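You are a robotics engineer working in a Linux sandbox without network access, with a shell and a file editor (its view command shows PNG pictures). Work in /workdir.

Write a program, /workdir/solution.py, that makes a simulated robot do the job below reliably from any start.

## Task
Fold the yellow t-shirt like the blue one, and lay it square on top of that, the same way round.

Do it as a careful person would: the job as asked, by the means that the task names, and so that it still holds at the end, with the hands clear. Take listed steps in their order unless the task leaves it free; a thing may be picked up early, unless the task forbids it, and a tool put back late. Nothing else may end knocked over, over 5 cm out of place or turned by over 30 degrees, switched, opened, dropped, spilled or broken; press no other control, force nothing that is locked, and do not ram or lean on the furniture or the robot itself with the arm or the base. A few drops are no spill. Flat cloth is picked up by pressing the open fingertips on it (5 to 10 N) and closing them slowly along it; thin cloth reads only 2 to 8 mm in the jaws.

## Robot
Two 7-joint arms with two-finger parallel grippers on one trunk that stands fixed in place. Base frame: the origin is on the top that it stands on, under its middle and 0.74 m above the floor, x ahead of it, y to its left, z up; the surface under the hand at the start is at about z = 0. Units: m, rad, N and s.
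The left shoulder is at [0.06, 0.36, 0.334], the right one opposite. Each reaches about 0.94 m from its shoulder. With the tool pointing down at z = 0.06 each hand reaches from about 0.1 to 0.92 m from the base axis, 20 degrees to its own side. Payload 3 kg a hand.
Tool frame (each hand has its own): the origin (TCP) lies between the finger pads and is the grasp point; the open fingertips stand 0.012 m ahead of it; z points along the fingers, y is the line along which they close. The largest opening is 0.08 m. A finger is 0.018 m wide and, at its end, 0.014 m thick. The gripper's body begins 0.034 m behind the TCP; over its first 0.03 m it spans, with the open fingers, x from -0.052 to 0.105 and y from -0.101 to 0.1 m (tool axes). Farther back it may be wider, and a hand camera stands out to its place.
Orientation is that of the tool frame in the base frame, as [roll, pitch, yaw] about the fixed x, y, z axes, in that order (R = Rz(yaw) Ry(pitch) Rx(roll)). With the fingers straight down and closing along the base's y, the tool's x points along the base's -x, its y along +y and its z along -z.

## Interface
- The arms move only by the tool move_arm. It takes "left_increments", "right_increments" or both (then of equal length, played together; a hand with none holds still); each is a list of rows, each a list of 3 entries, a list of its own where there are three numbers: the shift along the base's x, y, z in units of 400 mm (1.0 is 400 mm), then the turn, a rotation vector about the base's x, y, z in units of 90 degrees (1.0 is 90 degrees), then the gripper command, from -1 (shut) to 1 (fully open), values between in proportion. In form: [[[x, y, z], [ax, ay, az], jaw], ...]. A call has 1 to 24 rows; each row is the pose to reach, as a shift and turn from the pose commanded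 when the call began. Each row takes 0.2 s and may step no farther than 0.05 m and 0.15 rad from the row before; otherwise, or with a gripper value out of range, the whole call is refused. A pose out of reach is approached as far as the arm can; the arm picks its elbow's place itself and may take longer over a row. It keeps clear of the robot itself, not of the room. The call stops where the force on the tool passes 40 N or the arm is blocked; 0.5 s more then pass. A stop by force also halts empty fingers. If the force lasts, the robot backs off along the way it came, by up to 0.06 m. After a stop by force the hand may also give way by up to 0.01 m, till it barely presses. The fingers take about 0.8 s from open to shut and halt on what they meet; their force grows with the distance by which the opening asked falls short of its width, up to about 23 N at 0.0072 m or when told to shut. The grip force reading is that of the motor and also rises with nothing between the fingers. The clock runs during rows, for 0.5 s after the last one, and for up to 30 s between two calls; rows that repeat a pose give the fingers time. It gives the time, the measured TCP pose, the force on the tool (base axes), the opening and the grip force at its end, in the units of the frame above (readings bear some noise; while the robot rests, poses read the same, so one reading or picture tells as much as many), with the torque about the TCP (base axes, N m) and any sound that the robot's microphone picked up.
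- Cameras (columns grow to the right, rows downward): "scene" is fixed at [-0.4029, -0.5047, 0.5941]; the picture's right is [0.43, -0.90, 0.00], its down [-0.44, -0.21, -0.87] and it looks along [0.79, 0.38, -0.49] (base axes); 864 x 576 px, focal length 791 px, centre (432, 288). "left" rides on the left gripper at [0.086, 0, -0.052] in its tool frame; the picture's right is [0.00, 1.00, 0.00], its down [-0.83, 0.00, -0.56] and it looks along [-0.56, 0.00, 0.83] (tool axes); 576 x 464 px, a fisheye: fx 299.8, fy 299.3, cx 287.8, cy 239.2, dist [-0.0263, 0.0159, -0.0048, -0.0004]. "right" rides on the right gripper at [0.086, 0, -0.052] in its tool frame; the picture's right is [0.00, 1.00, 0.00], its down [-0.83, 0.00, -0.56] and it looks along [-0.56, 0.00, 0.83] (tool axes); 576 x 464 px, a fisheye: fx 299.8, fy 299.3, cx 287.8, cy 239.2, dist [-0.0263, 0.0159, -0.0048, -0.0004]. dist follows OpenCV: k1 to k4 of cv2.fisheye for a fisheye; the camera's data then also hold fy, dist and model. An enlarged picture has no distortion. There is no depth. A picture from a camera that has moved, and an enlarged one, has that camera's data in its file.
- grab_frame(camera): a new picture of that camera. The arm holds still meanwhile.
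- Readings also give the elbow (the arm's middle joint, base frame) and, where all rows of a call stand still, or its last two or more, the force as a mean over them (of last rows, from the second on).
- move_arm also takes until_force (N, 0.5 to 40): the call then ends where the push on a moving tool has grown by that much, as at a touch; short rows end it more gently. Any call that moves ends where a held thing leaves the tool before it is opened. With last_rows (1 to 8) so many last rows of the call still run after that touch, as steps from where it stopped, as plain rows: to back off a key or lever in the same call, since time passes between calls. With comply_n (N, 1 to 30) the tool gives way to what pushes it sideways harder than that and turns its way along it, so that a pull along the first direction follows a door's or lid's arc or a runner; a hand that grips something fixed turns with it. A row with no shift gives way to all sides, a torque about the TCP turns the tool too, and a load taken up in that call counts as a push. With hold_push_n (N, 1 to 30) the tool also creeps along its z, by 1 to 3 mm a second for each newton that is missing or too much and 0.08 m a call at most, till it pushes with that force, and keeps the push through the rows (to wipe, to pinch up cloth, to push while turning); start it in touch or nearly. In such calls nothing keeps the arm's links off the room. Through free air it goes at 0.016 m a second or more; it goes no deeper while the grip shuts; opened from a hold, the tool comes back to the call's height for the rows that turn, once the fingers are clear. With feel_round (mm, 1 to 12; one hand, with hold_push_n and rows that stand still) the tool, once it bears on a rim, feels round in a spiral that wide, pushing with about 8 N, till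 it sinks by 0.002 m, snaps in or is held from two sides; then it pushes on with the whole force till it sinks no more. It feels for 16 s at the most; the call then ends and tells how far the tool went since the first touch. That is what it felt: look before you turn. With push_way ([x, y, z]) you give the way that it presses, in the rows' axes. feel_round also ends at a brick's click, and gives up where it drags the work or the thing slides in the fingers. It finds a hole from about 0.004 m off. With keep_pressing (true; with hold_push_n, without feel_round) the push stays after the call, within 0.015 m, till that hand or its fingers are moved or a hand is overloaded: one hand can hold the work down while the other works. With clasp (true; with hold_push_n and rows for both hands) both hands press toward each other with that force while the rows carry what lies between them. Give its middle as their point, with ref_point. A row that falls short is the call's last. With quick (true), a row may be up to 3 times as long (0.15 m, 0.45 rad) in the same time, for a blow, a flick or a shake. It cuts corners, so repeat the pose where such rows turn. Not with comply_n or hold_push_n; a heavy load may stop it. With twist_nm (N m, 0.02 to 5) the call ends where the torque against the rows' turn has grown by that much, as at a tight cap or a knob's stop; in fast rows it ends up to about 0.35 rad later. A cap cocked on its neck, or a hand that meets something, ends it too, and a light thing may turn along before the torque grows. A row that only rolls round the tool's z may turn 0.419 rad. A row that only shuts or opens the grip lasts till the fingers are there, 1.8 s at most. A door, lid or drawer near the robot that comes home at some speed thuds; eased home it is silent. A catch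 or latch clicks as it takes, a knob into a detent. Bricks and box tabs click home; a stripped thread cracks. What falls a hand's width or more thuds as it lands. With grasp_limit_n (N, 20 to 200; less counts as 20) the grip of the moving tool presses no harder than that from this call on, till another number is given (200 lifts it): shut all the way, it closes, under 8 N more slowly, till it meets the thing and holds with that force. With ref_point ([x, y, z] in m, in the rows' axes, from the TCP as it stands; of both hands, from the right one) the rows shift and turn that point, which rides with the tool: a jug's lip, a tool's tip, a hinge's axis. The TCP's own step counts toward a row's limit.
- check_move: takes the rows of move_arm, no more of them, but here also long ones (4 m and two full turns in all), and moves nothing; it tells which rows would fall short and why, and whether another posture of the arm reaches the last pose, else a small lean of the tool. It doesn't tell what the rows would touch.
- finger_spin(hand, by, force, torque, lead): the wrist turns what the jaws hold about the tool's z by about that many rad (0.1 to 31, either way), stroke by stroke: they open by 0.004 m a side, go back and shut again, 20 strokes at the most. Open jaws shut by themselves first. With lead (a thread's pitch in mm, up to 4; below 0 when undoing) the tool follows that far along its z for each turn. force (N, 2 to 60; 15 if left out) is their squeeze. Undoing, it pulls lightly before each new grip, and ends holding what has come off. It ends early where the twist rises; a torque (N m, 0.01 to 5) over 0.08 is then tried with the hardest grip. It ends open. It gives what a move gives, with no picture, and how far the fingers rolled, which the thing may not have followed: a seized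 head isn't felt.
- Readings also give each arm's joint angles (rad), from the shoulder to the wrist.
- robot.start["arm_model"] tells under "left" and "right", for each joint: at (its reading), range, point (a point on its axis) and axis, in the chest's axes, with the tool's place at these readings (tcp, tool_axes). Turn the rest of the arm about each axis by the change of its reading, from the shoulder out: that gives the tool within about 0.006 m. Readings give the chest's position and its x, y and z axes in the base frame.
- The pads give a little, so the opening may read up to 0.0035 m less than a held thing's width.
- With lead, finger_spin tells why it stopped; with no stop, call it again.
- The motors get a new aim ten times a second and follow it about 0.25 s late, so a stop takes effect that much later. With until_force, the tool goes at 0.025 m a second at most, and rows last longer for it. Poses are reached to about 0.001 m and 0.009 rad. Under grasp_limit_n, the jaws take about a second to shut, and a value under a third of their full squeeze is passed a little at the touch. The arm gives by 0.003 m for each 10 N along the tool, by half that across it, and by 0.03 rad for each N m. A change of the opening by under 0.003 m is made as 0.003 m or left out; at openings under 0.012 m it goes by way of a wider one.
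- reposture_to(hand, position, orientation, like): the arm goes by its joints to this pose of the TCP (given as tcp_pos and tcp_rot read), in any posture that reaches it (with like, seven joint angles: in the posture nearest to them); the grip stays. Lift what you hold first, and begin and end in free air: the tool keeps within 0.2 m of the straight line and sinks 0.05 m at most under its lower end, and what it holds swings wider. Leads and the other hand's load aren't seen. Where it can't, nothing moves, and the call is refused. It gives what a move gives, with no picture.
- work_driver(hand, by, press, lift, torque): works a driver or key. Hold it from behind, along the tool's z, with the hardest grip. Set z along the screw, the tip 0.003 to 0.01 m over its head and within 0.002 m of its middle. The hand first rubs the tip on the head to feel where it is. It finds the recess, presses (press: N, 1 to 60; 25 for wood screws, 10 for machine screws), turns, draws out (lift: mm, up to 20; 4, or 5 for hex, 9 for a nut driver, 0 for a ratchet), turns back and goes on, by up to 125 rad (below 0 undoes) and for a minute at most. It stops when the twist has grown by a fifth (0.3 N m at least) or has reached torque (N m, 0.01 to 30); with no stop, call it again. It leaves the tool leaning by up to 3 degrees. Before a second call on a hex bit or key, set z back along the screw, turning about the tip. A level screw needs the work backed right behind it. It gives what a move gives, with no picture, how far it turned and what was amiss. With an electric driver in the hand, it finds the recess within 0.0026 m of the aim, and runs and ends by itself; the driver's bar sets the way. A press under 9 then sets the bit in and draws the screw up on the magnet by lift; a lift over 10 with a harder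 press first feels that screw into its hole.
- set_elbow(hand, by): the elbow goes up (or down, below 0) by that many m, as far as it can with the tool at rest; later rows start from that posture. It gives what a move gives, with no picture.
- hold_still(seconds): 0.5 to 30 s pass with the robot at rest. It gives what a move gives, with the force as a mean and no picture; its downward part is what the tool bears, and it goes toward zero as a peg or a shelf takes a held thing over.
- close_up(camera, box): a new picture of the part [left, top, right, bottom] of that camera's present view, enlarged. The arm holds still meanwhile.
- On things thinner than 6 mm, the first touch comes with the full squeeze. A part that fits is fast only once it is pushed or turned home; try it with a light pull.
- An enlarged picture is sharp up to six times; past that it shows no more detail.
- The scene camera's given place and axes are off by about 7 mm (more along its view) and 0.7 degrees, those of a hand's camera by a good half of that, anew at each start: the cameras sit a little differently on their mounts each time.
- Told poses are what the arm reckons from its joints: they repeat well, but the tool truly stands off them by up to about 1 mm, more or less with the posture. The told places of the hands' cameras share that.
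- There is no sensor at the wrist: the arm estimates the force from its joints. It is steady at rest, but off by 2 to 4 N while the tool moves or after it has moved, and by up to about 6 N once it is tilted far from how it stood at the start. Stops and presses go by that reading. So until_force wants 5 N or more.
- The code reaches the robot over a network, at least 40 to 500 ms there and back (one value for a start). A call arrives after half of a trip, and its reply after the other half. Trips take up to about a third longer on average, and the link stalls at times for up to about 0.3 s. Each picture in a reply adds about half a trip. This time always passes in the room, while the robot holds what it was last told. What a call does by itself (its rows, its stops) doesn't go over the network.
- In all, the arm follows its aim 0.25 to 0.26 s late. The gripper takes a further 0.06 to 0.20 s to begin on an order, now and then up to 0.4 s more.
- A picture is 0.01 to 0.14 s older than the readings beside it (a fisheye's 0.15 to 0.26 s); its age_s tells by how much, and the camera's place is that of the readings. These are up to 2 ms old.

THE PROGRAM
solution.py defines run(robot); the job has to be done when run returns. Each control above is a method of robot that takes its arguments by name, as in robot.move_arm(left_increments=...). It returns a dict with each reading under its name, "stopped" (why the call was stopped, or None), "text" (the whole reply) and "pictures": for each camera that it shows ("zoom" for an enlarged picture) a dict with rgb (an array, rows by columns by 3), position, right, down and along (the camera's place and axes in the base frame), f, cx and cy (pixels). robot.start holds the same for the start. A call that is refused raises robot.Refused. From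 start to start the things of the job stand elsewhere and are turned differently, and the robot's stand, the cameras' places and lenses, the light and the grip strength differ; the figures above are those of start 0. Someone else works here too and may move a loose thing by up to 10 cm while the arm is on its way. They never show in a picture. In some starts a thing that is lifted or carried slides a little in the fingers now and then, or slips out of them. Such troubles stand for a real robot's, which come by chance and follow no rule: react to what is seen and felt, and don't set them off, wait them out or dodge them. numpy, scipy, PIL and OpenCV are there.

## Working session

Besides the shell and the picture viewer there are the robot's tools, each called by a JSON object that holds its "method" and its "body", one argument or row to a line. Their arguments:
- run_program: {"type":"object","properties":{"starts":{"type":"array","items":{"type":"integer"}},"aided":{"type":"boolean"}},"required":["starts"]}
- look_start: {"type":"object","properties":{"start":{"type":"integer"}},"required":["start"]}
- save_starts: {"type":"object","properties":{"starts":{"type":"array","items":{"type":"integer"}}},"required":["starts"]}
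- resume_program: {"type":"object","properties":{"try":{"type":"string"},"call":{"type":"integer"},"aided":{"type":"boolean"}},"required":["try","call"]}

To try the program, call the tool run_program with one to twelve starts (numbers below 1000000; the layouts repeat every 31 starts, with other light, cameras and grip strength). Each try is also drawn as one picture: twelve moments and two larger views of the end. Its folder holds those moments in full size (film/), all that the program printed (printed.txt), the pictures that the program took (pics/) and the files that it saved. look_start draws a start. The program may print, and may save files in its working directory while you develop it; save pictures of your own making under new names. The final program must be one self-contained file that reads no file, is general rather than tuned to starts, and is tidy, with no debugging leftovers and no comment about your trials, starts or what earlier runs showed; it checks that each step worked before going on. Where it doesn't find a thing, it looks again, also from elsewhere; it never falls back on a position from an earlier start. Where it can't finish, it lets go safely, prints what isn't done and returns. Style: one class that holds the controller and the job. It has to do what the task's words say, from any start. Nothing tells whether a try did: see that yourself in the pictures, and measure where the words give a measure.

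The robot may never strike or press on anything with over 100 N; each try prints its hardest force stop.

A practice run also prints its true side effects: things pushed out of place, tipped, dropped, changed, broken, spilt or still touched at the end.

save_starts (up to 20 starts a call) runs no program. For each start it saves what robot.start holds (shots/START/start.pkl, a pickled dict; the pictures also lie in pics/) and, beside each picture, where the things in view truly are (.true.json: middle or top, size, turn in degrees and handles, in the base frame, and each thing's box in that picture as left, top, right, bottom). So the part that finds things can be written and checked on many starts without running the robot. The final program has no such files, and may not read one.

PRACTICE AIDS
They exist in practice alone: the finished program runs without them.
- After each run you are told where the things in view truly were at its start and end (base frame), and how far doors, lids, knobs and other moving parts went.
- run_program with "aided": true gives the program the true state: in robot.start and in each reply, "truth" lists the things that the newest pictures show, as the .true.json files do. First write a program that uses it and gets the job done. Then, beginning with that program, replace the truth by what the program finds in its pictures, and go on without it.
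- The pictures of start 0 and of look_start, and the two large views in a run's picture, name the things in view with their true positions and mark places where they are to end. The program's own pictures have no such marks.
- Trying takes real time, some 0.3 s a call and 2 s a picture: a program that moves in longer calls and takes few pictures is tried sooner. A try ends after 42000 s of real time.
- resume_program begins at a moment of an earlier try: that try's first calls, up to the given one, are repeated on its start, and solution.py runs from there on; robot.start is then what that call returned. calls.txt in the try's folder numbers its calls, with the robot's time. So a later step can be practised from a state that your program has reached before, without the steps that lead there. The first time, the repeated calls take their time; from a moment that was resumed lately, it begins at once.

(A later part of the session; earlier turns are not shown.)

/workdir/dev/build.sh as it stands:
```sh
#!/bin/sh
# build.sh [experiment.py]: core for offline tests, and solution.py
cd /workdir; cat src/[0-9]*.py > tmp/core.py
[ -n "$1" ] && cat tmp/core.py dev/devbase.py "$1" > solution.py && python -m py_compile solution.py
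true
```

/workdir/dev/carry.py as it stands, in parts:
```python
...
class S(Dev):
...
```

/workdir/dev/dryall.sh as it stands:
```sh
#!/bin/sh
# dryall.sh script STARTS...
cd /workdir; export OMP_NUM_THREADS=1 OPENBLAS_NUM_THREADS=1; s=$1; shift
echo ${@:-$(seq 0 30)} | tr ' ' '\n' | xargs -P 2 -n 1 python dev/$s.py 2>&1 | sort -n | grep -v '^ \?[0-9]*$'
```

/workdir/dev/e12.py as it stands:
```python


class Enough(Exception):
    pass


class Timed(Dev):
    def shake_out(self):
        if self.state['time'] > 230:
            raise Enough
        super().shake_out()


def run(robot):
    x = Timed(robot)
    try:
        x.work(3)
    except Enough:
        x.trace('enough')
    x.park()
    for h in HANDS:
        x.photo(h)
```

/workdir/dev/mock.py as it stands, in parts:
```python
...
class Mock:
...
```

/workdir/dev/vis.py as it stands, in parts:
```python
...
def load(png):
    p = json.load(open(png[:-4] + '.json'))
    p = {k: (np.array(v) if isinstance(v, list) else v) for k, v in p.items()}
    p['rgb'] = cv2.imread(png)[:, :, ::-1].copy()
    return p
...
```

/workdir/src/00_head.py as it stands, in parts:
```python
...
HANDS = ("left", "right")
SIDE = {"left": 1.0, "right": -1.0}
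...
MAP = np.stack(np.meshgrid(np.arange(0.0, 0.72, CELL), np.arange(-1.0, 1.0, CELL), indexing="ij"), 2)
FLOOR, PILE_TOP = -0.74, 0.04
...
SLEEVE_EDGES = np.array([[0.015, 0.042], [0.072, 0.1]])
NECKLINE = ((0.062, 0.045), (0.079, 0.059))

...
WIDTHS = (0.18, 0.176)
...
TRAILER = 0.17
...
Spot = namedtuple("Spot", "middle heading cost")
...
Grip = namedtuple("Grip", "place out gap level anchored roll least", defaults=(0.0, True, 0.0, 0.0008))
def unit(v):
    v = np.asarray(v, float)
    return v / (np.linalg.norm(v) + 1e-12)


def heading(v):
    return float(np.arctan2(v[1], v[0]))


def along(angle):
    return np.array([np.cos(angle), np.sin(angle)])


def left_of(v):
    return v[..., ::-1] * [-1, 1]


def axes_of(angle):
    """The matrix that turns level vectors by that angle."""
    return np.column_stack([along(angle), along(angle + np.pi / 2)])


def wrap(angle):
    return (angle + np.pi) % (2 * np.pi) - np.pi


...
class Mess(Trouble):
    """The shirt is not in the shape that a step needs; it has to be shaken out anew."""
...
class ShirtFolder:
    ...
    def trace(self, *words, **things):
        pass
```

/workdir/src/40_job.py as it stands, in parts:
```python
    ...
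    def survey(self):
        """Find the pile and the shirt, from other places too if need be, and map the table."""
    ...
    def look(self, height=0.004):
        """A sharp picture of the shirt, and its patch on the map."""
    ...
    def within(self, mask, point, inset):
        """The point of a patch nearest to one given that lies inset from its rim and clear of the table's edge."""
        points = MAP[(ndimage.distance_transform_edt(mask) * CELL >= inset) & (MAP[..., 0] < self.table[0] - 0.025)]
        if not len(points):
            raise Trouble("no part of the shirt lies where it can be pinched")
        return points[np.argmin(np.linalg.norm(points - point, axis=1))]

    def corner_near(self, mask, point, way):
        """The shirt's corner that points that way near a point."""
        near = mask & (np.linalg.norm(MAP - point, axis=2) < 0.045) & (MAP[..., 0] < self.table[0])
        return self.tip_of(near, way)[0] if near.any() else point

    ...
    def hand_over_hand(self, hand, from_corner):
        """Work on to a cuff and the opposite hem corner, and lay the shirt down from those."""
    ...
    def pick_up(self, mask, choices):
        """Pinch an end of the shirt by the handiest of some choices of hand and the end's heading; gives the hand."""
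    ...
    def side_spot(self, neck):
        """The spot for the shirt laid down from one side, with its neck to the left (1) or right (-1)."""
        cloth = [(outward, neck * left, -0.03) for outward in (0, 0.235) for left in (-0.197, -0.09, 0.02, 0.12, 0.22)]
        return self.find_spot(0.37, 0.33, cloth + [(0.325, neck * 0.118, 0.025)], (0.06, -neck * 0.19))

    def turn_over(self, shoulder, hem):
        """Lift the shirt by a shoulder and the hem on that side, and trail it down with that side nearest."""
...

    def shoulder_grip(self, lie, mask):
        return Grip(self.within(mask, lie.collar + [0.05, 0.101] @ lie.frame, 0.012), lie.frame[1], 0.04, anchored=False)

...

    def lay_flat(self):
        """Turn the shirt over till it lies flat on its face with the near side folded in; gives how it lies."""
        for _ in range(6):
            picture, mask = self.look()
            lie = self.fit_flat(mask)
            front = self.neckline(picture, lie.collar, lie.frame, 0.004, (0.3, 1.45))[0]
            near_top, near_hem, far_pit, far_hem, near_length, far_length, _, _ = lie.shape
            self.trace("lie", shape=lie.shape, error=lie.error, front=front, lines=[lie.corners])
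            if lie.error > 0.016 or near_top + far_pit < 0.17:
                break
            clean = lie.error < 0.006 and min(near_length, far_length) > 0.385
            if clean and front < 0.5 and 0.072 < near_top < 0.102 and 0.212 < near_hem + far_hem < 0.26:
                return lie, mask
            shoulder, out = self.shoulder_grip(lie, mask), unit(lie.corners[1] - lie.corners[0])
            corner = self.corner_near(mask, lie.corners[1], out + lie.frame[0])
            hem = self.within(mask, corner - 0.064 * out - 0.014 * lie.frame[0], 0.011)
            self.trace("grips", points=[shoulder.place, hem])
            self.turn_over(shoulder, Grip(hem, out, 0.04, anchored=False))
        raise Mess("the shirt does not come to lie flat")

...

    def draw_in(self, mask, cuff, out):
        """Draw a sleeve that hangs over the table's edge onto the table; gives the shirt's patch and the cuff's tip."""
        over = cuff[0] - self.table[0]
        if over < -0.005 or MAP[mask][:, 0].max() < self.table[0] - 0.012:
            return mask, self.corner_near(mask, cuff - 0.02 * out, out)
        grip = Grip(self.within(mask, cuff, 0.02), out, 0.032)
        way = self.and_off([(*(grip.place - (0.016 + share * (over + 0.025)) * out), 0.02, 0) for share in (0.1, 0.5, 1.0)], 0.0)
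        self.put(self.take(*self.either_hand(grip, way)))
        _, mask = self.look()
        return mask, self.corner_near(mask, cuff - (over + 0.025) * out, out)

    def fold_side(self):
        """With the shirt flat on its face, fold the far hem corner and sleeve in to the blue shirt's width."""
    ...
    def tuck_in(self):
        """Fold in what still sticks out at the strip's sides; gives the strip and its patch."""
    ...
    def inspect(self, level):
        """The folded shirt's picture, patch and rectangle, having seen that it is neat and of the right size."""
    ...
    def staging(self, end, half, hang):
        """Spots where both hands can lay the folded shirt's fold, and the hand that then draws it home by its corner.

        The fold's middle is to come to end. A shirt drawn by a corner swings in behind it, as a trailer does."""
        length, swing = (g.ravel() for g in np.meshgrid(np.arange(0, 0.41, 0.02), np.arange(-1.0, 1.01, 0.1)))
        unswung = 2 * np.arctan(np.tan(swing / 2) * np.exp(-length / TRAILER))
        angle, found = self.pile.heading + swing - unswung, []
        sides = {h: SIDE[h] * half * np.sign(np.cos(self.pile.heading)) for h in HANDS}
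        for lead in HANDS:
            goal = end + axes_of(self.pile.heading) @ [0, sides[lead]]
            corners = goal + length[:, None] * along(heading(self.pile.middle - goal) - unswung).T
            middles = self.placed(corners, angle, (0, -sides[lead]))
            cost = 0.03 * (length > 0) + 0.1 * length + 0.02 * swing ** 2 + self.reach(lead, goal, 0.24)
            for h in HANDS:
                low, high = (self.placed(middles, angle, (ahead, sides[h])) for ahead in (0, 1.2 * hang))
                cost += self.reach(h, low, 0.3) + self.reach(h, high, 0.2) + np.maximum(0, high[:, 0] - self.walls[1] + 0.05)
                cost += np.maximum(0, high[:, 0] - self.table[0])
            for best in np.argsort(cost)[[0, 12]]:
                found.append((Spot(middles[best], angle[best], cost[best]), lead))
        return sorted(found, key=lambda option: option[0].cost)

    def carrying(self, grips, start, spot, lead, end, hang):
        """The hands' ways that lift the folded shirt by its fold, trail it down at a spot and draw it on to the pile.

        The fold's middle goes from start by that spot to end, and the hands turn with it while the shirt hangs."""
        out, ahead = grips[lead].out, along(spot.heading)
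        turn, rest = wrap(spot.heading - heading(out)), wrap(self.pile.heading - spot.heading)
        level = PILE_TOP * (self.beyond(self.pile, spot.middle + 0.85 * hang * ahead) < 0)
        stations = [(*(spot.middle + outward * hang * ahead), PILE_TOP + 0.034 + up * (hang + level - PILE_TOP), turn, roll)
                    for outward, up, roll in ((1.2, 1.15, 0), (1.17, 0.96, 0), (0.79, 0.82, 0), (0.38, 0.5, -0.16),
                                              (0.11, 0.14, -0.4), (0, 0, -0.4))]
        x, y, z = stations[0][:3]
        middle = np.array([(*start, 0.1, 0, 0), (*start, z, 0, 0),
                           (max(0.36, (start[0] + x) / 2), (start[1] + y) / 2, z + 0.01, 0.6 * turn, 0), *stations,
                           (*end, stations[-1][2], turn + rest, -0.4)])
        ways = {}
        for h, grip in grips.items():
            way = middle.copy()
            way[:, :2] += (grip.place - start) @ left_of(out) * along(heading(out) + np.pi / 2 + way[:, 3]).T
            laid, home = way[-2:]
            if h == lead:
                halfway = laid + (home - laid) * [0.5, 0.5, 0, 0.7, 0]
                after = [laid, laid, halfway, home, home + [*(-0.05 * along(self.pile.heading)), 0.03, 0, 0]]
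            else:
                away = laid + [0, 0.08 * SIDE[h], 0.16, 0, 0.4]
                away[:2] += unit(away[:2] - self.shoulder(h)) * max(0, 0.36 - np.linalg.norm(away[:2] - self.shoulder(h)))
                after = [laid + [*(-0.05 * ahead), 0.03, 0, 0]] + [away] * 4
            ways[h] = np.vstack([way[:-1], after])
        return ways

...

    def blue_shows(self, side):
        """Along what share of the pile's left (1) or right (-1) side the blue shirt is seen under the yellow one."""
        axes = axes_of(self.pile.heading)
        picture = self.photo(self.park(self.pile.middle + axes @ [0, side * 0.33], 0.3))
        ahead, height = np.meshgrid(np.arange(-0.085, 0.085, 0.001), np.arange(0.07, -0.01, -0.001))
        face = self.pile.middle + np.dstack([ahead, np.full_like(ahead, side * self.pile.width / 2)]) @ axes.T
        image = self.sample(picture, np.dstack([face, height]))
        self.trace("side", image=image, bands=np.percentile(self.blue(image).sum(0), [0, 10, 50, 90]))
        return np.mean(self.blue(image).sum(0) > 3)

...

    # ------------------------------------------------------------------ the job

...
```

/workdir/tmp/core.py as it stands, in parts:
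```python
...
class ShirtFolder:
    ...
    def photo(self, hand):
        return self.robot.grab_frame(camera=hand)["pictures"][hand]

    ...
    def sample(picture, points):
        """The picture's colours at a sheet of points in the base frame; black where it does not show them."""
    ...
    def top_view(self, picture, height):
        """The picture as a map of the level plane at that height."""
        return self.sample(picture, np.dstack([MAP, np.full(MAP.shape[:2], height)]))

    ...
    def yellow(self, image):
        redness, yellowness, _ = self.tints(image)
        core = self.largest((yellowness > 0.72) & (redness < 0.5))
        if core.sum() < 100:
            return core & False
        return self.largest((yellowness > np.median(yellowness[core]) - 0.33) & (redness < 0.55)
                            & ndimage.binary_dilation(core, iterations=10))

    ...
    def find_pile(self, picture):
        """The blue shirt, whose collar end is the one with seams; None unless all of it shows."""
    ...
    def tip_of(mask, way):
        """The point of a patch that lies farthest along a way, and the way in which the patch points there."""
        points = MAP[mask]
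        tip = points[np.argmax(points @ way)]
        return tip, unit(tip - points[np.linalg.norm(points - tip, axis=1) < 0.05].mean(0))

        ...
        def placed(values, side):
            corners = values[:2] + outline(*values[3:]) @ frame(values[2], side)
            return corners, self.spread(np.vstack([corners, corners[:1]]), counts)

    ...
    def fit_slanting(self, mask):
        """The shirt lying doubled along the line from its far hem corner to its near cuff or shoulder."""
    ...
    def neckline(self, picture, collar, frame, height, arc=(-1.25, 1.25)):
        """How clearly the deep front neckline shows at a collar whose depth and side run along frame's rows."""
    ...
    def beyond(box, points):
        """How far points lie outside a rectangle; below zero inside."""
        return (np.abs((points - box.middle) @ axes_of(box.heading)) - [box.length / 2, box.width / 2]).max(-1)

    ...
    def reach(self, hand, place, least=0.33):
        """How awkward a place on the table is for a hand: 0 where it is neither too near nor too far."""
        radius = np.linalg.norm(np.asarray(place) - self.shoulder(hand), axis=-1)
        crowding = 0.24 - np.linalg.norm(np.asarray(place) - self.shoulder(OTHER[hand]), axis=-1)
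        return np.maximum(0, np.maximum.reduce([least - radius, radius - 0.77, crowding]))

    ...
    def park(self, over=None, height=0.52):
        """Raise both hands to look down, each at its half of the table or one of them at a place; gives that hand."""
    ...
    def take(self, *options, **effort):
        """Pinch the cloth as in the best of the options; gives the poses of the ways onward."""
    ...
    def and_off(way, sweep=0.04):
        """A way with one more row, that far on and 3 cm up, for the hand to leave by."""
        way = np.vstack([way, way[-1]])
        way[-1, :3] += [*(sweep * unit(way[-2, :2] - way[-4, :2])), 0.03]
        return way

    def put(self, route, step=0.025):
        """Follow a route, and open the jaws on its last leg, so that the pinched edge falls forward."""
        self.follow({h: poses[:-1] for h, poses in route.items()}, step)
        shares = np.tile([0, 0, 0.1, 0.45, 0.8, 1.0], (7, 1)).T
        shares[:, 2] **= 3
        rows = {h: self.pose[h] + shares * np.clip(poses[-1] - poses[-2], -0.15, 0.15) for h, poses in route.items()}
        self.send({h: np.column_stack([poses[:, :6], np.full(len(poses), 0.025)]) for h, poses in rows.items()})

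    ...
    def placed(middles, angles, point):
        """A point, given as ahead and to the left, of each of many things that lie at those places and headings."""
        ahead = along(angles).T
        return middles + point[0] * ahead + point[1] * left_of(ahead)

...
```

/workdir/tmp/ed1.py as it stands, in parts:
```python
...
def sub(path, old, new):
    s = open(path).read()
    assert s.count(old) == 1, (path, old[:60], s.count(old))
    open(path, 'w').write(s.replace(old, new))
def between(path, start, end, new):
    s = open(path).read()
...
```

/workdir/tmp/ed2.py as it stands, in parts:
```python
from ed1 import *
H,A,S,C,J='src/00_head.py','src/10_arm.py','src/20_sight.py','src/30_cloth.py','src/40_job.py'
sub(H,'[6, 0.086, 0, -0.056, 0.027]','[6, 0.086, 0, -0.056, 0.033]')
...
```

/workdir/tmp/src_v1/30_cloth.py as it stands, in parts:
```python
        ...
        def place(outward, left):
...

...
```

View /workdir/tmp/a.png

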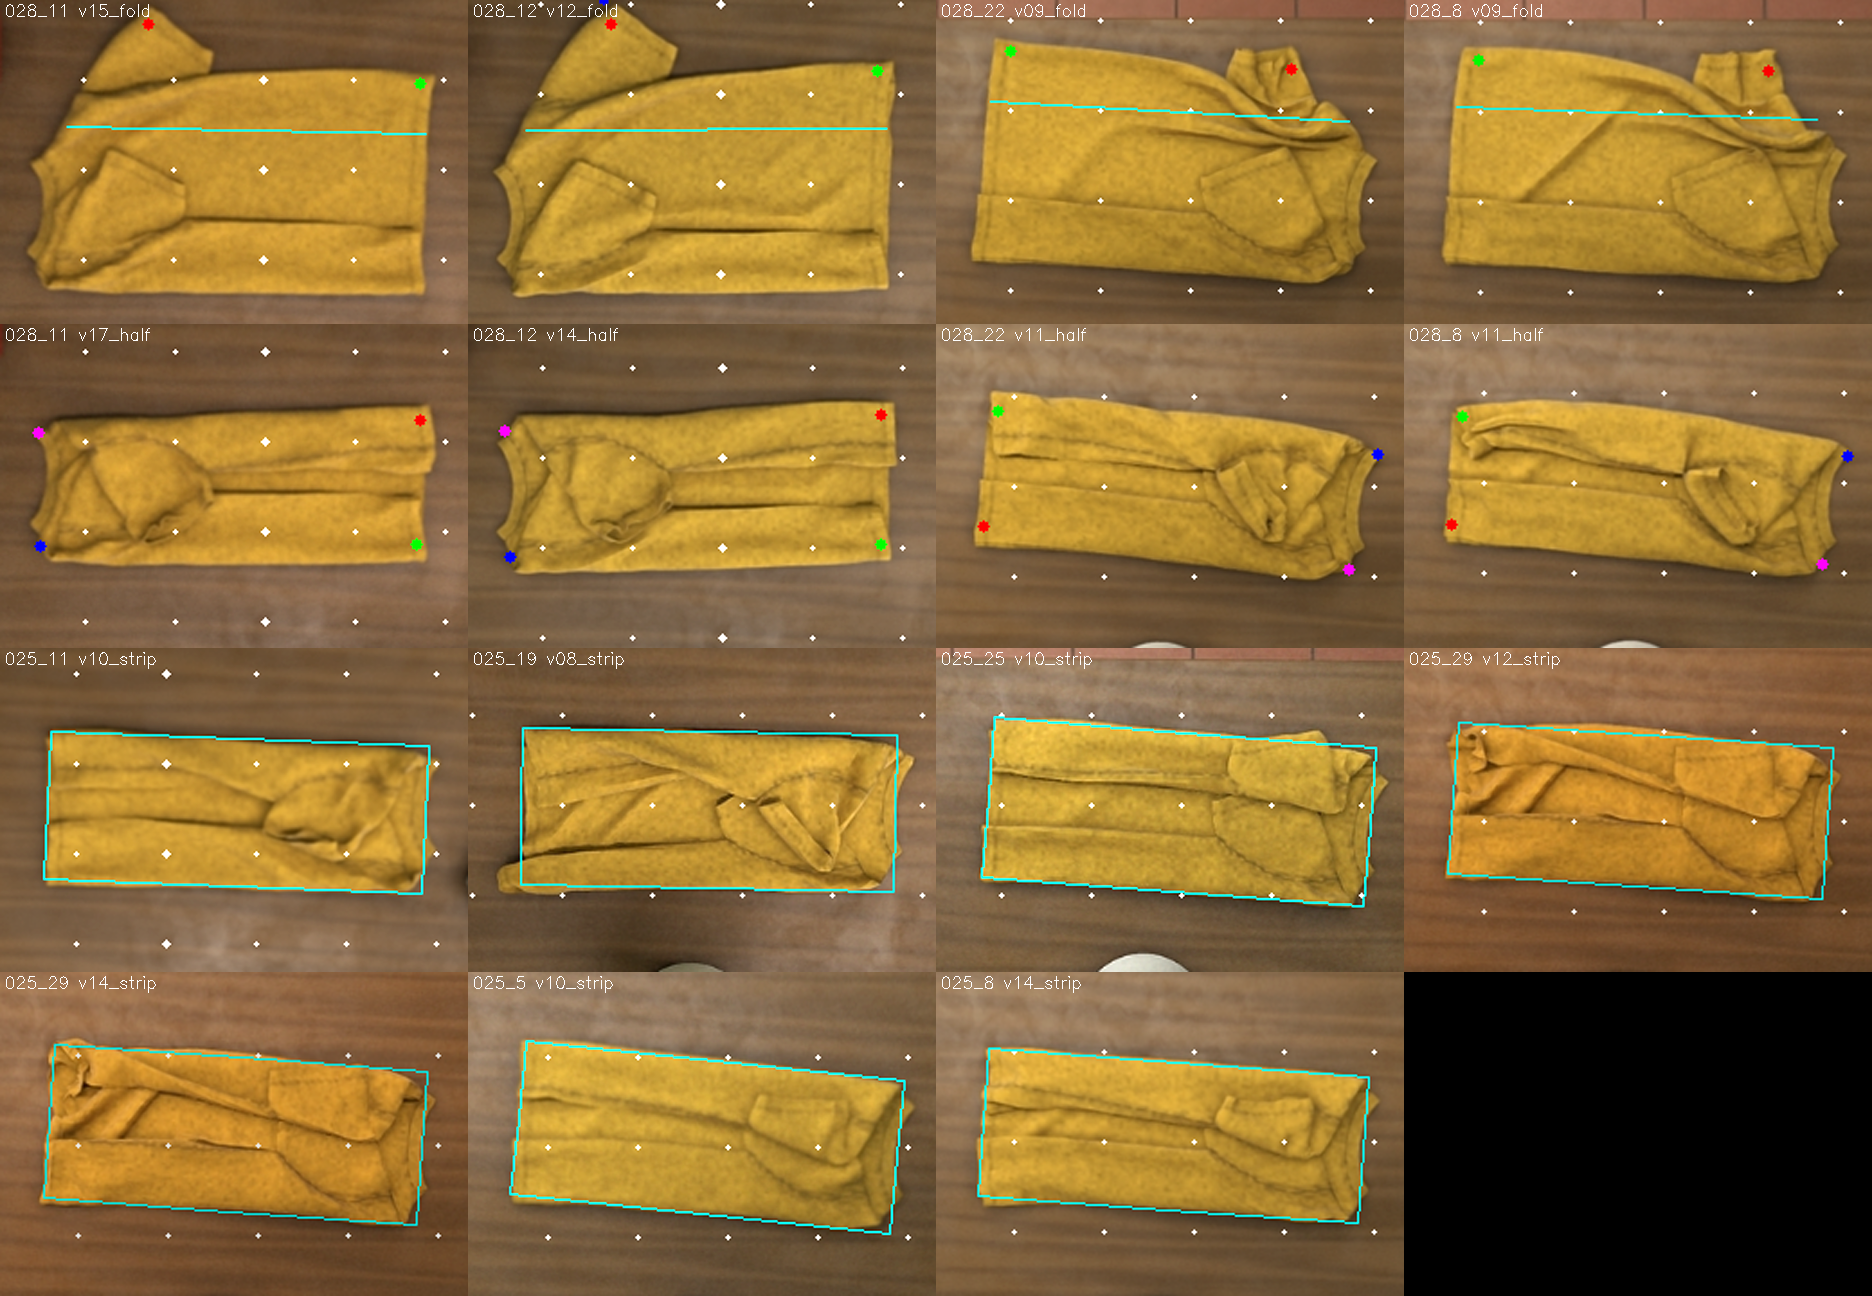

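```bash
cd /workdir; grep -n "def fold_side" -A24 tmp/src_025/40_job.py | cut -d- -f2-; grep -n "^WIDTHS" tmp/src_025/00_head.py; cat > dev/pileerr.py <<'EOF'
import sys,glob,json; sys.path[:0]=['/workdir/dev','/workdir']
from carry import *
import vis
np.set_printoptions(precision=3)
for n in map(int,sys.argv[1:]):
    x=S(Mock(n)); T={}
    for f in glob.glob(f'/workdir/shots/{n}/pics/*.true.json'):
        for t in json.load(open(f))['things']:
            if 'blue' in t['name']: T=t
    if not T: continue
    out=[]
    for h in HANDS:
        p=x.find_pile(vis.load(f'/workdir/surv/{n}/{h}.png'))
        if p and abs(p.middle[1]-0.34*SIDE[h])<0.35: out.append(f"{h} {(np.array(T['centre'][:2])-p.middle)@axes_of(p.heading)} {wrap(np.radians(T['yaw']+90)-p.heading):+.3f} {p.length:.3f} {p.width:.3f}")
    print(n,*out)
EOF
dev/dryall.sh pileerr
```

```text
190:    def fold_side(self):
        """With the shirt flat on its face, fold the far hem corner and sleeve in to the blue shirt's width."""
        lie, mask = self.lay_flat()
        down = unit(lie.corners[0] - lie.corners[-1])
        out = left_of(down) * np.sign(lie.frame[1] @ left_of(down))
        top = lie.collar + [0.03, np.clip(WIDTHS[0] - lie.shape[0], 0.086, 0.1)] @ lie.frame
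        crease = unit(lie.corners[0] + WIDTHS[1] * out - top)
        out = unit(out - (out @ crease) * crease)
        corner = self.corner_near(mask, lie.corners[1], out + down)
        pair = [Grip(self.within(mask, lie.corners[4], 0.016), out, 0.032),
                Grip(self.within(mask, corner - 0.009 * out - 0.014 * down, 0.006), out, 0.032)]
        grips, way = dict(zip(HANDS, sorted(pair, key=lambda grip: -grip.place[1]))), {}
        for h, grip in grips.items():
            held = grip.place - grip.gap / 2 * out
            radius = (held - top) @ out
            height, tug = (0.028, 0.018) if grip is pair[0] else (0.022, 0.006)
            way[h] = self.and_off([(*(held - (radius * (1 - c) + tug * (c < 0)) * out), height + s * max(radius, 0.02), 0)
                                   for c, s in ((0.55, 0.55), (0.0, 0.9), (-0.65, 0.55), (-1.0, 0.0))])
        self.trace("fold", points=[g.place for g in pair], lines=[[top, top + 0.4 * crease]])
        self.put(self.take((grips, way)))
        self.collar = heading(-down)

    def tuck_in(self):
        """Fold in what still sticks out at the strip's sides; gives the strip and its patch."""
        for _ in range(4):
50:WIDTHS = (0.18, 0.176)
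0 right [0.009 0.001] -0.024 0.209 0.171
3 left [0.004 0.004] +0.004 0.204 0.171
5 left [-0.003  0.004] +0.009 0.203 0.169
6 right [0.005 0.009] -0.001 0.201 0.171
7 left [0.001 0.001] -0.011 0.206 0.172
9 left [0.002 0.001] -0.014 0.204 0.170
10 right [0.    0.003] -0.030 0.207 0.170
11 right [0.013 0.001] -0.020 0.200 0.166
12 right [0.001 0.001] -0.008 0.205 0.169
13 right [-0. -0.] -0.002 0.203 0.169
15 left [-0.002 -0.002] -0.017 0.202 0.169
16 left [0.002 0.   ] +0.003 0.204 0.169
17 left [ 0.005 -0.007] -0.016 0.203 0.168
20 right [ 0.001 -0.002] -0.020 0.207 0.171
22 left [0.003 0.005] -0.000 0.204 0.171
26 right [-0.001  0.   ] -0.013 0.204 0.169
28 right [ 0.005 -0.004] -0.029 0.203 0.168
29 left [0.005 0.   ] -0.001 0.203 0.173
30 left [ 0.005 -0.   ] -0.010 0.204 0.169
```

```bash
cd /workdir; cat > tmp/p3.py <<'EOF'
from ed1 import *
J='src/40_job.py'
between(J,'    def draw_in(self','    def tuck_in(', '''    def fold_side(self):
        """With the shirt flat on its face, fold the far hem corner and sleeve in to the blue shirt's width."""
        lie, mask = self.lay_flat()
        down = unit(lie.corners[0] - lie.corners[-1])
        out = left_of(down) * np.sign(lie.frame[1] @ left_of(down))
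        top = lie.collar + [0.03, np.clip(WIDTHS[0] - lie.shape[0], 0.086, 0.1)] @ lie.frame
        crease = unit(lie.corners[0] + WIDTHS[1] * out - top)
        out = unit(out - (out @ crease) * crease)
        corner = self.corner_near(mask, lie.corners[1], out + down)
        pair = [Grip(self.within(mask, lie.corners[4], 0.016), out, 0.032),
                Grip(self.within(mask, corner - 0.009 * out - 0.012 * down, 0.006), out, 0.032)]
        grips, way = dict(zip(HANDS, sorted(pair, key=lambda grip: -grip.place[1]))), {}
        for h, grip in grips.items():
            held = grip.place - grip.gap / 2 * out
            radius = (held - top) @ out
            height, tug = (0.028, 0.008 * out - 0.004 * down) if grip is pair[0] else (0.022, 0.006 * out)
            way[h] = self.and_off([(*(held - radius * (1 - c) * out - tug * (c < 0)), height + s * max(radius, 0.02), 0)
                                   for c, s in ((0.55, 0.55), (0.0, 0.9), (-0.65, 0.55), (-1.0, 0.0))])
        self.trace("fold", points=[g.place for g in pair], lines=[[top, top + 0.4 * crease]])
        self.put(self.take((grips, way)))
        self.collar = heading(-down)

''')
between(J,'    def shoulder_grip(self','    def lay_flat(', '''    def seam_grip(self, lie, mask, point):
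        """A pinch along the shirt's top edge, at a depth and side."""
        return Grip(self.within(mask, lie.collar + point @ lie.frame, 0.012), lie.frame[1], 0.04, anchored=False)

    def open_out(self):
        """From the slanting lie, lift the far shoulder and its hem corner; from any other, try a corner not yet held.

        A shirt whose hem would end out of one hand's reach is taken by its far sleeve, which changes its ends."""
        for _ in range(6):
            self.survey()
            _, mask = self.look()
            lie = self.fit_slanting(mask)
            neck = -int(np.sign(lie.frame[0, 1]))
            wanted = neck if self.side_spot(neck).cost < self.side_spot(-neck).cost + 0.02 else -neck
            neck_hand, hem_hand = HANDS[::wanted]
            self.trace("slanting", shape=lie.shape, error=lie.error, neck=neck, wanted=wanted, lines=[lie.corners])
            if lie.error > 0.01:
                self.hand_over_hand(self.pick_up(mask, [(hem_hand, -wanted * angle) for angle in (0.4, 0.7)]), lie.error < 0.018)
            elif neck != wanted:
                self.take(({neck_hand: self.seam_grip(lie, mask, SLEEVE_GRIP)}, {}))
                self.hand_over_hand(neck_hand, True)
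            else:
                tip, out = self.tip_of(mask, unit(lie.corners[0] - lie.corners[-1]))
                self.turn_over(self.seam_grip(lie, mask, SHOULDER_GRIP), Grip(tip - 0.018 * out, left_of(out), 0.045, anchored=False))
                return
        raise Mess("the shirt does not lie spread between its corners")

''')
sub(J,"self.shoulder_grip(lie, mask), unit(","self.seam_grip(lie, mask, SHOULDER_GRIP), unit(")
sub(J,"corner - 0.064 * out","corner - 0.061 * out")
sub('src/00_head.py',"NECKLINE =","SHOULDER_GRIP, SLEEVE_GRIP = np.array([0.05, 0.101]), np.array([0.088, 0.178])\nNECKLINE =")
sub('src/00_head.py',"WIDTHS = (0.18, 0.176)","WIDTHS = (0.182, 0.174)")
between(J,'        length, swing = (g.ravel()','    def carrying(', '''        length, swing, miss = (g.ravel() for g in np.meshgrid(np.arange(0, 0.41, 0.02), np.linspace(-1.2, 1.2, 25),
                                                              np.linspace(-0.4, 0.4, 9)))
        unswung = 2 * np.arctan(np.tan(swing / 2) * np.exp(-length / TRAILER)) - miss
        angle, found = self.pile.heading + swing - unswung, []
        sides = {h: SIDE[h] * half * np.sign(np.cos(self.pile.heading)) for h in HANDS}
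        for lead in HANDS:
            goal = end + axes_of(self.pile.heading) @ [0, sides[lead]]
            corners = goal + length[:, None] * along(heading(self.pile.middle - goal) - unswung).T
            middles = self.placed(corners, angle, (0, -sides[lead]))
            cost = 0.03 * (length > 0) + 0.1 * length + 0.02 * swing ** 2 + 0.4 * np.abs(miss) + self.reach(lead, goal, 0.24)
            cost += middles[:, 0] < end[0] - 0.01
            for h in HANDS:
                low, high = (self.placed(middles, angle, (ahead, sides[h])) for ahead in (0, 1.2 * hang))
                cost += self.reach(h, low, 0.3) + self.reach(h, high, 0.0)
                cost += 2 * np.maximum(0, high[:, 0] - min(self.walls[1] - 0.05, self.table[0]))
            for best in np.argsort(cost)[[0, 30]]:
                found.append((Spot(middles[best], angle[best], cost[best]), lead))
        return sorted(found, key=lambda option: option[0].cost)

''')
between(J,'    def blue_shows(self','    # ------------------------------------------------------------------ the job', '''    def lowest_at(self, box, side):
        """How high above the table the shirt ends at its left (1) or right (-1) side, as seen from that side."""
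        axes = axes_of(box.heading)
        picture = self.photo(self.park(box.middle + axes @ [0, side * 0.33], 0.3))
        ahead, height = np.meshgrid(np.arange(-0.11, 0.11, 0.001), np.arange(0.08, -0.01, -0.001))
        face = box.middle + np.dstack([ahead, np.full_like(ahead, side * box.width / 2)]) @ axes.T
        image = self.sample(picture, np.dstack([face, height]))
        self.trace("side", image=image, eye=(picture["position"][:2] - box.middle) @ axes)
        return height[self.yellow(image)].min(initial=PILE_TOP)

    def check(self):
        """See that the shirt lies neat on the blue one, with its collar showing and nothing hanging down."""
        picture, mask, box = self.inspect(PILE_TOP)
        frame = -axes_of(box.heading).T
        tips = box.middle + np.percentile((MAP[mask] - box.middle) @ frame[0], 0.1) * frame[0]
        front, offset = self.neckline(picture, tips - 0.006 * frame[0], frame, PILE_TOP + 0.014)
        blue = ndimage.binary_opening(self.blue(self.top_view(picture, PILE_TOP)), iterations=1)
        bare = self.beyond(box, MAP[blue & (self.beyond(self.pile, MAP) < 0.05)]).max(initial=0)
        lowest = [self.lowest_at(box, side) for side in (1, -1)]
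        self.trace("check", front=front, offset=offset, bare=bare, lowest=np.array(lowest))
        if front < 0.4 or abs(offset[1]) > 0.018:
            raise Mess("the collar does not show in the middle")
        if bare > 0.022 or min(lowest) < 0.015:
            raise Mess("the shirt does not lie square on the pile")

''')
EOF
PYTHONPATH=tmp python tmp/p3.py && dev/build.sh dev/e12.py && dev/dryall.sh stage | cut -c1-150; time dev/dryall.sh carry 0 6 10 11 12 13 14 19 20 26 28
```

```text
0 [ 0.22 -0.6 ] 0.08 0.65 [([0.21, 0.17], 0.41, 0.065, 'r'), ([0.22, 0.16], 0.67, 0.09, 'r'), ([0.0, 0.0], 0.0, 0.405, 'l'), ([0.01, 0.0], 0.1, 0.428,
1 [0.28 0.14] -3.0 0.52 [([0.0, 0.0], 0.0, 0.0, 'l'), ([0.0, 0.0], 0.0, 0.0, 'r'), ([0.01, 0.0], 0.1, 0.04, 'l'), ([-0.01, -0.0], 0.1, 0.04, 'r')]
2 [0.3 0.3] 2.6 0.51 [([0.0, 0.0], 0.0, 0.135, 'l'), ([0.0, 0.0], 0.0, 0.135, 'r'), ([0.01, -0.0], 0.1, 0.161, 'l'), ([-0.01, 0.0], 0.1, 0.172, 'r')]
3 [0.34 0.12] 3.07 0.51 [([0.0, 0.0], 0.0, 0.0, 'l'), ([0.0, 0.0], 0.0, 0.0, 'r'), ([0.01, -0.0], 0.1, 0.04, 'l'), ([-0.01, 0.0], 0.1, 0.04, 'r')]
4 [0.3  0.24] -2.76 0.51 [([0.0, 0.0], 0.0, 0.002, 'l'), ([0.0, 0.0], 0.0, 0.002, 'r'), ([-0.01, -0.02], -0.01, 0.041, 'l'), ([0.01, 0.0], -0.1, 0.042
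5 [0.31 0.24] 2.99 0.51 [([0.0, -0.0], 0.0, 0.033, 'r'), ([0.0, 0.0], 0.0, 0.033, 'l'), ([0.0, 0.0], 0.0, 0.053, 'l'), ([-0.01, 0.0], 0.1, 0.058, 'r')
6 [ 0.21 -0.15] 0.61 0.66 [([0.17, -0.02], 0.18, 0.07, 'l'), ([0.24, -0.02], 0.08, 0.076, 'l'), ([0.05, 0.14], 0.12, 0.139, 'r'), ([0.06, 0.12], 0.36,
7 [0.33 0.24] -3.04 0.51 [([0.0, 0.0], 0.0, 0.0, 'l'), ([0.0, 0.0], 0.0, 0.0, 'r'), ([0.01, 0.0], 0.1, 0.041, 'l'), ([-0.01, -0.0], 0.1, 0.042, 'r')]
8 [0.26 0.11] -2.91 0.51 [([0.0, 0.0], 0.0, 0.0, 'l'), ([0.0, 0.0], 0.0, 0.0, 'r'), ([0.01, 0.0], 0.1, 0.04, 'l'), ([0.01, 0.0], -0.1, 0.04, 'r')]
9 [0.36 0.29] -3.01 0.51 [([0.0, 0.0], 0.0, 0.0, 'l'), ([0.0, 0.0], 0.0, 0.0, 'r'), ([0.01, 0.0], 0.1, 0.042, 'l'), ([-0.01, -0.0], 0.1, 0.042, 'r')]
10 [ 0.15 -0.59] 0.03 0.66 [([0.27, 0.22], 0.26, 0.068, 'r'), ([0.24, 0.2], 0.17, 0.107, 'r'), ([0.0, 0.0], 0.0, 0.355, 'l'), ([0.01, 0.0], 0.1, 0.377
11 [ 0.29 -0.46] -0.54 0.65 [([0.13, -0.01], 0.98, 0.238, 'r'), ([0.17, -0.0], 1.07, 0.256, 'r'), ([0.0, -0.13], 0.55, 0.327, 'l'), ([0.02, -0.15], 0.
12 [ 0.32 -0.51] 0.55 0.66 [([0.08, 0.22], 0.0, 0.054, 'r'), ([0.09, 0.23], 0.23, 0.063, 'r'), ([0.0, 0.0], 0.0, 0.221, 'l'), ([0.01, 0.0], 0.1, 0.244
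13 [ 0.3  -0.22] -0.14 0.66 [([0.12, -0.15], 0.39, 0.057, 'l'), ([0.16, -0.2], 0.87, 0.083, 'l'), ([0.12, 0.07], 0.0, 0.124, 'r'), ([0.14, 0.1], -0.3,
14 [ 0.28 -0.24] 0.16 0.66 [([0.16, -0.09], 0.07, 0.076, 'l'), ([0.16, -0.08], -0.07, 0.095, 'l'), ([0.12, 0.13], 0.0, 0.145, 'r'), ([0.11, 0.09], 0.3
15 [0.29 0.21] 2.81 0.52 [([0.0, 0.0], 0.0, 0.046, 'l'), ([0.0, 0.0], 0.0, 0.046, 'r'), ([0.0, 0.0], 0.0, 0.066, 'l'), ([-0.01, 0.0], 0.1, 0.072, 'r')
16 [0.32 0.32] 3.14 0.51 [([0.0, -0.0], 0.0, 0.071, 'r'), ([0.0, 0.0], 0.0, 0.071, 'l'), ([0.0, 0.0], 0.0, 0.091, 'l'), ([-0.01, -0.0], 0.1, 0.098, 'r
17 [0.32 0.31] -2.95 0.51 [([0.0, 0.0], 0.0, 0.035, 'l'), ([0.0, 0.0], 0.0, 0.035, 'r'), ([0.0, 0.0], 0.0, 0.055, 'l'), ([0.0, 0.0], 0.0, 0.06, 'r')]
18 [0.35 0.23] -3.01 0.51 [([0.0, 0.0], 0.0, 0.0, 'l'), ([0.0, 0.0], 0.0, 0.0, 'r'), ([-0.01, -0.0], -0.1, 0.04, 'l'), ([-0.01, -0.0], 0.1, 0.04, 'r')
19 [ 0.19 -0.15] 0.46 0.6 [([0.2, -0.05], 0.21, 0.057, 'l'), ([0.21, -0.07], 0.6, 0.075, 'l'), ([0.08, 0.16], 0.0, 0.157, 'r'), ([0.07, 0.18], -0.39, 
20 [ 0.25 -0.5 ] 0.32 0.66 [([0.16, 0.24], 0.17, 0.061, 'r'), ([0.2, 0.3], -0.35, 0.067, 'r'), ([0.04, -0.02], 0.02, 0.279, 'l'), ([0.03, -0.03], 0.2,
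21 [0.22 0.16] 3.08 0.51 [([0.0, 0.0], 0.0, 0.011, 'l'), ([0.0, 0.0], 0.0, 0.011, 'r'), ([0.01, -0.0], -0.1, 0.042, 'r'), ([0.01, -0.0], 0.1, 0.051, '
22 [0.28 0.23] 3.04 0.51 [([0.0, 0.0], 0.0, 0.036, 'l'), ([0.0, 0.0], 0.0, 0.036, 'r'), ([0.0, 0.0], 0.0, 0.056, 'l'), ([0.0, 0.0], 0.0, 0.06, 'r')]
23 [0.24 0.17] 2.7 0.51 [([0.0, 0.0], 0.0, 0.034, 'l'), ([0.0, 0.0], 0.0, 0.034, 'r'), ([0.0, 0.0], 0.0, 0.054, 'l'), ([0.0, 0.0], 0.0, 0.059, 'r')]
24 [0.3  0.18] -2.59 0.52 [([0.0, 0.0], 0.0, 0.007, 'l'), ([0.0, -0.0], 0.0, 0.007, 'r'), ([-0.0, -0.02], -0.02, 0.038, 'l'), ([0.01, 0.0], -0.1, 0.04
25 [0.22 0.17] 2.6 0.47 [([0.0, 0.0], 0.0, 0.05, 'l'), ([0.0, 0.0], 0.0, 0.05, 'r'), ([0.0, 0.0], 0.0, 0.07, 'l'), ([0.0, 0.0], 0.0, 0.074, 'r')]
26 [ 0.32 -0.33] 0.31 0.66 [([0.1, 0.15], 0.0, 0.087, 'r'), ([0.13, 0.19], 0.08, 0.094, 'r'), ([0.09, -0.03], 0.0, 0.119, 'l'), ([0.13, -0.05], 0.0, 0
27 [0.28 0.18] 3.09 0.51 [([0.0, -0.0], 0.0, 0.0, 'l'), ([0.0, 0.0], 0.0, 0.0, 'r'), ([-0.01, 0.0], 0.1, 0.04, 'r'), ([0.01, -0.0], 0.1, 0.042, 'l')]
28 [ 0.28 -0.54] -0.23 0.66 [([0.15, 0.09], 0.7, 0.142, 'r'), ([0.16, 0.06], 0.67, 0.166, 'r'), ([0.0, 0.0], 0.0, 0.342, 'l'), ([0.01, -0.0], 0.1, 0.3
29 [0.23 0.07] 2.58 0.51 [([0.0, -0.0], 0.0, 0.0, 'l'), ([0.0, 0.0], 0.0, 0.0, 'r'), ([-0.0, 0.02], 0.03, 0.034, 'r'), ([0.01, -0.0], 0.1, 0.04, 'l')]
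30 [0.36 0.3 ] -2.96 0.51 [([0.0, 0.0], 0.0, 0.0, 'l'), ([0.0, 0.0], 0.0, 0.0, 'r'), ([0.01, 0.0], 0.1, 0.042, 'l'), ([-0.01, -0.0], 0.1, 0.042, 'r')]
0 -1 [ 0.22 -0.6 ] l pick +0.03 yaw 0.91 tilt -0.30..+0.48 roll 0.51 r pick -0.44 yaw 0.77 tilt -0.56..-0.06 roll 0.49 [(11.9, 0.006)] 41s
6 1 [ 0.21 -0.15] l pick -0.38 yaw 0.53 tilt -0.41..+0.03 roll 0.36 r pick -0.12 yaw 0.49 tilt -0.71..-0.09 roll 0.35 [(5.9, 0.002)] 9s
10 -1 [ 0.15 -0.59] l pick -0.15 yaw 0.82 tilt -0.51..+0.06 roll 0.19 r pick +0.48 yaw 0.73 tilt +0.22..+0.54 roll 0.57 [(8.6, 0.004)] 11s
11 -1 [ 0.29 -0.46] l pick -0.06 yaw 1.25 tilt -0.44..-0.06 roll 0.11 r pick -0.38 yaw 0.41 tilt -0.75..-0.04 roll 0.77 [(10.3, 0.004)] 20s
12 -1 [ 0.32 -0.51] l pick -0.16 yaw 0.70 tilt -0.46..-0.06 roll 0.29 r pick -0.39 yaw 0.47 tilt -0.46..-0.01 roll 0.34 [(7.2, 0.006)] 7s
13 1 [ 0.3  -0.22] l pick -0.38 yaw 0.61 tilt -0.60..+0.07 roll 0.62 r pick +0.01 yaw 0.57 tilt -0.44..+0.28 roll 0.55 [(9.6, 0.005)] 20s
14 1 [ 0.28 -0.24] l pick -0.42 yaw 0.62 tilt -0.57..-0.01 roll 0.33 r pick -0.00 yaw 0.50 tilt -0.50..+0.11 roll 0.38 [(7.5, 0.004)] 27s
19 1 [ 0.19 -0.15] l pick -0.39 yaw 0.52 tilt -0.55..+0.31 roll 0.54 r pick -0.10 yaw 0.30 tilt -0.47..+0.18 roll 0.39 [(7.1, 0.005)] 90s
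20 1 [ 0.25 -0.5 ] l pick -0.20 yaw 0.81 tilt -0.22..+0.01 roll 0.36 r pick -0.31 yaw 0.89 tilt -0.41..+0.02 roll 0.55 [(7.7, 0.006)] 12s
26 1 [ 0.32 -0.33] l pick -0.21 yaw 0.56 tilt -0.40..+0.00 roll 0.26 r pick -0.25 yaw 0.74 tilt -0.25..+0.26 roll 0.51 [(6.4, 0.005)] 8s
28 -1 [ 0.28 -0.54] l pick +0.21 yaw 1.03 tilt +0.01..+0.56 roll 0.26 r pick -0.46 yaw 0.33 tilt -0.56..-0.16 roll 0.42 [(10.4, 0.005)] 15s
real	2m36.081s
user	4m16.529s
sys	0m12.425s
```

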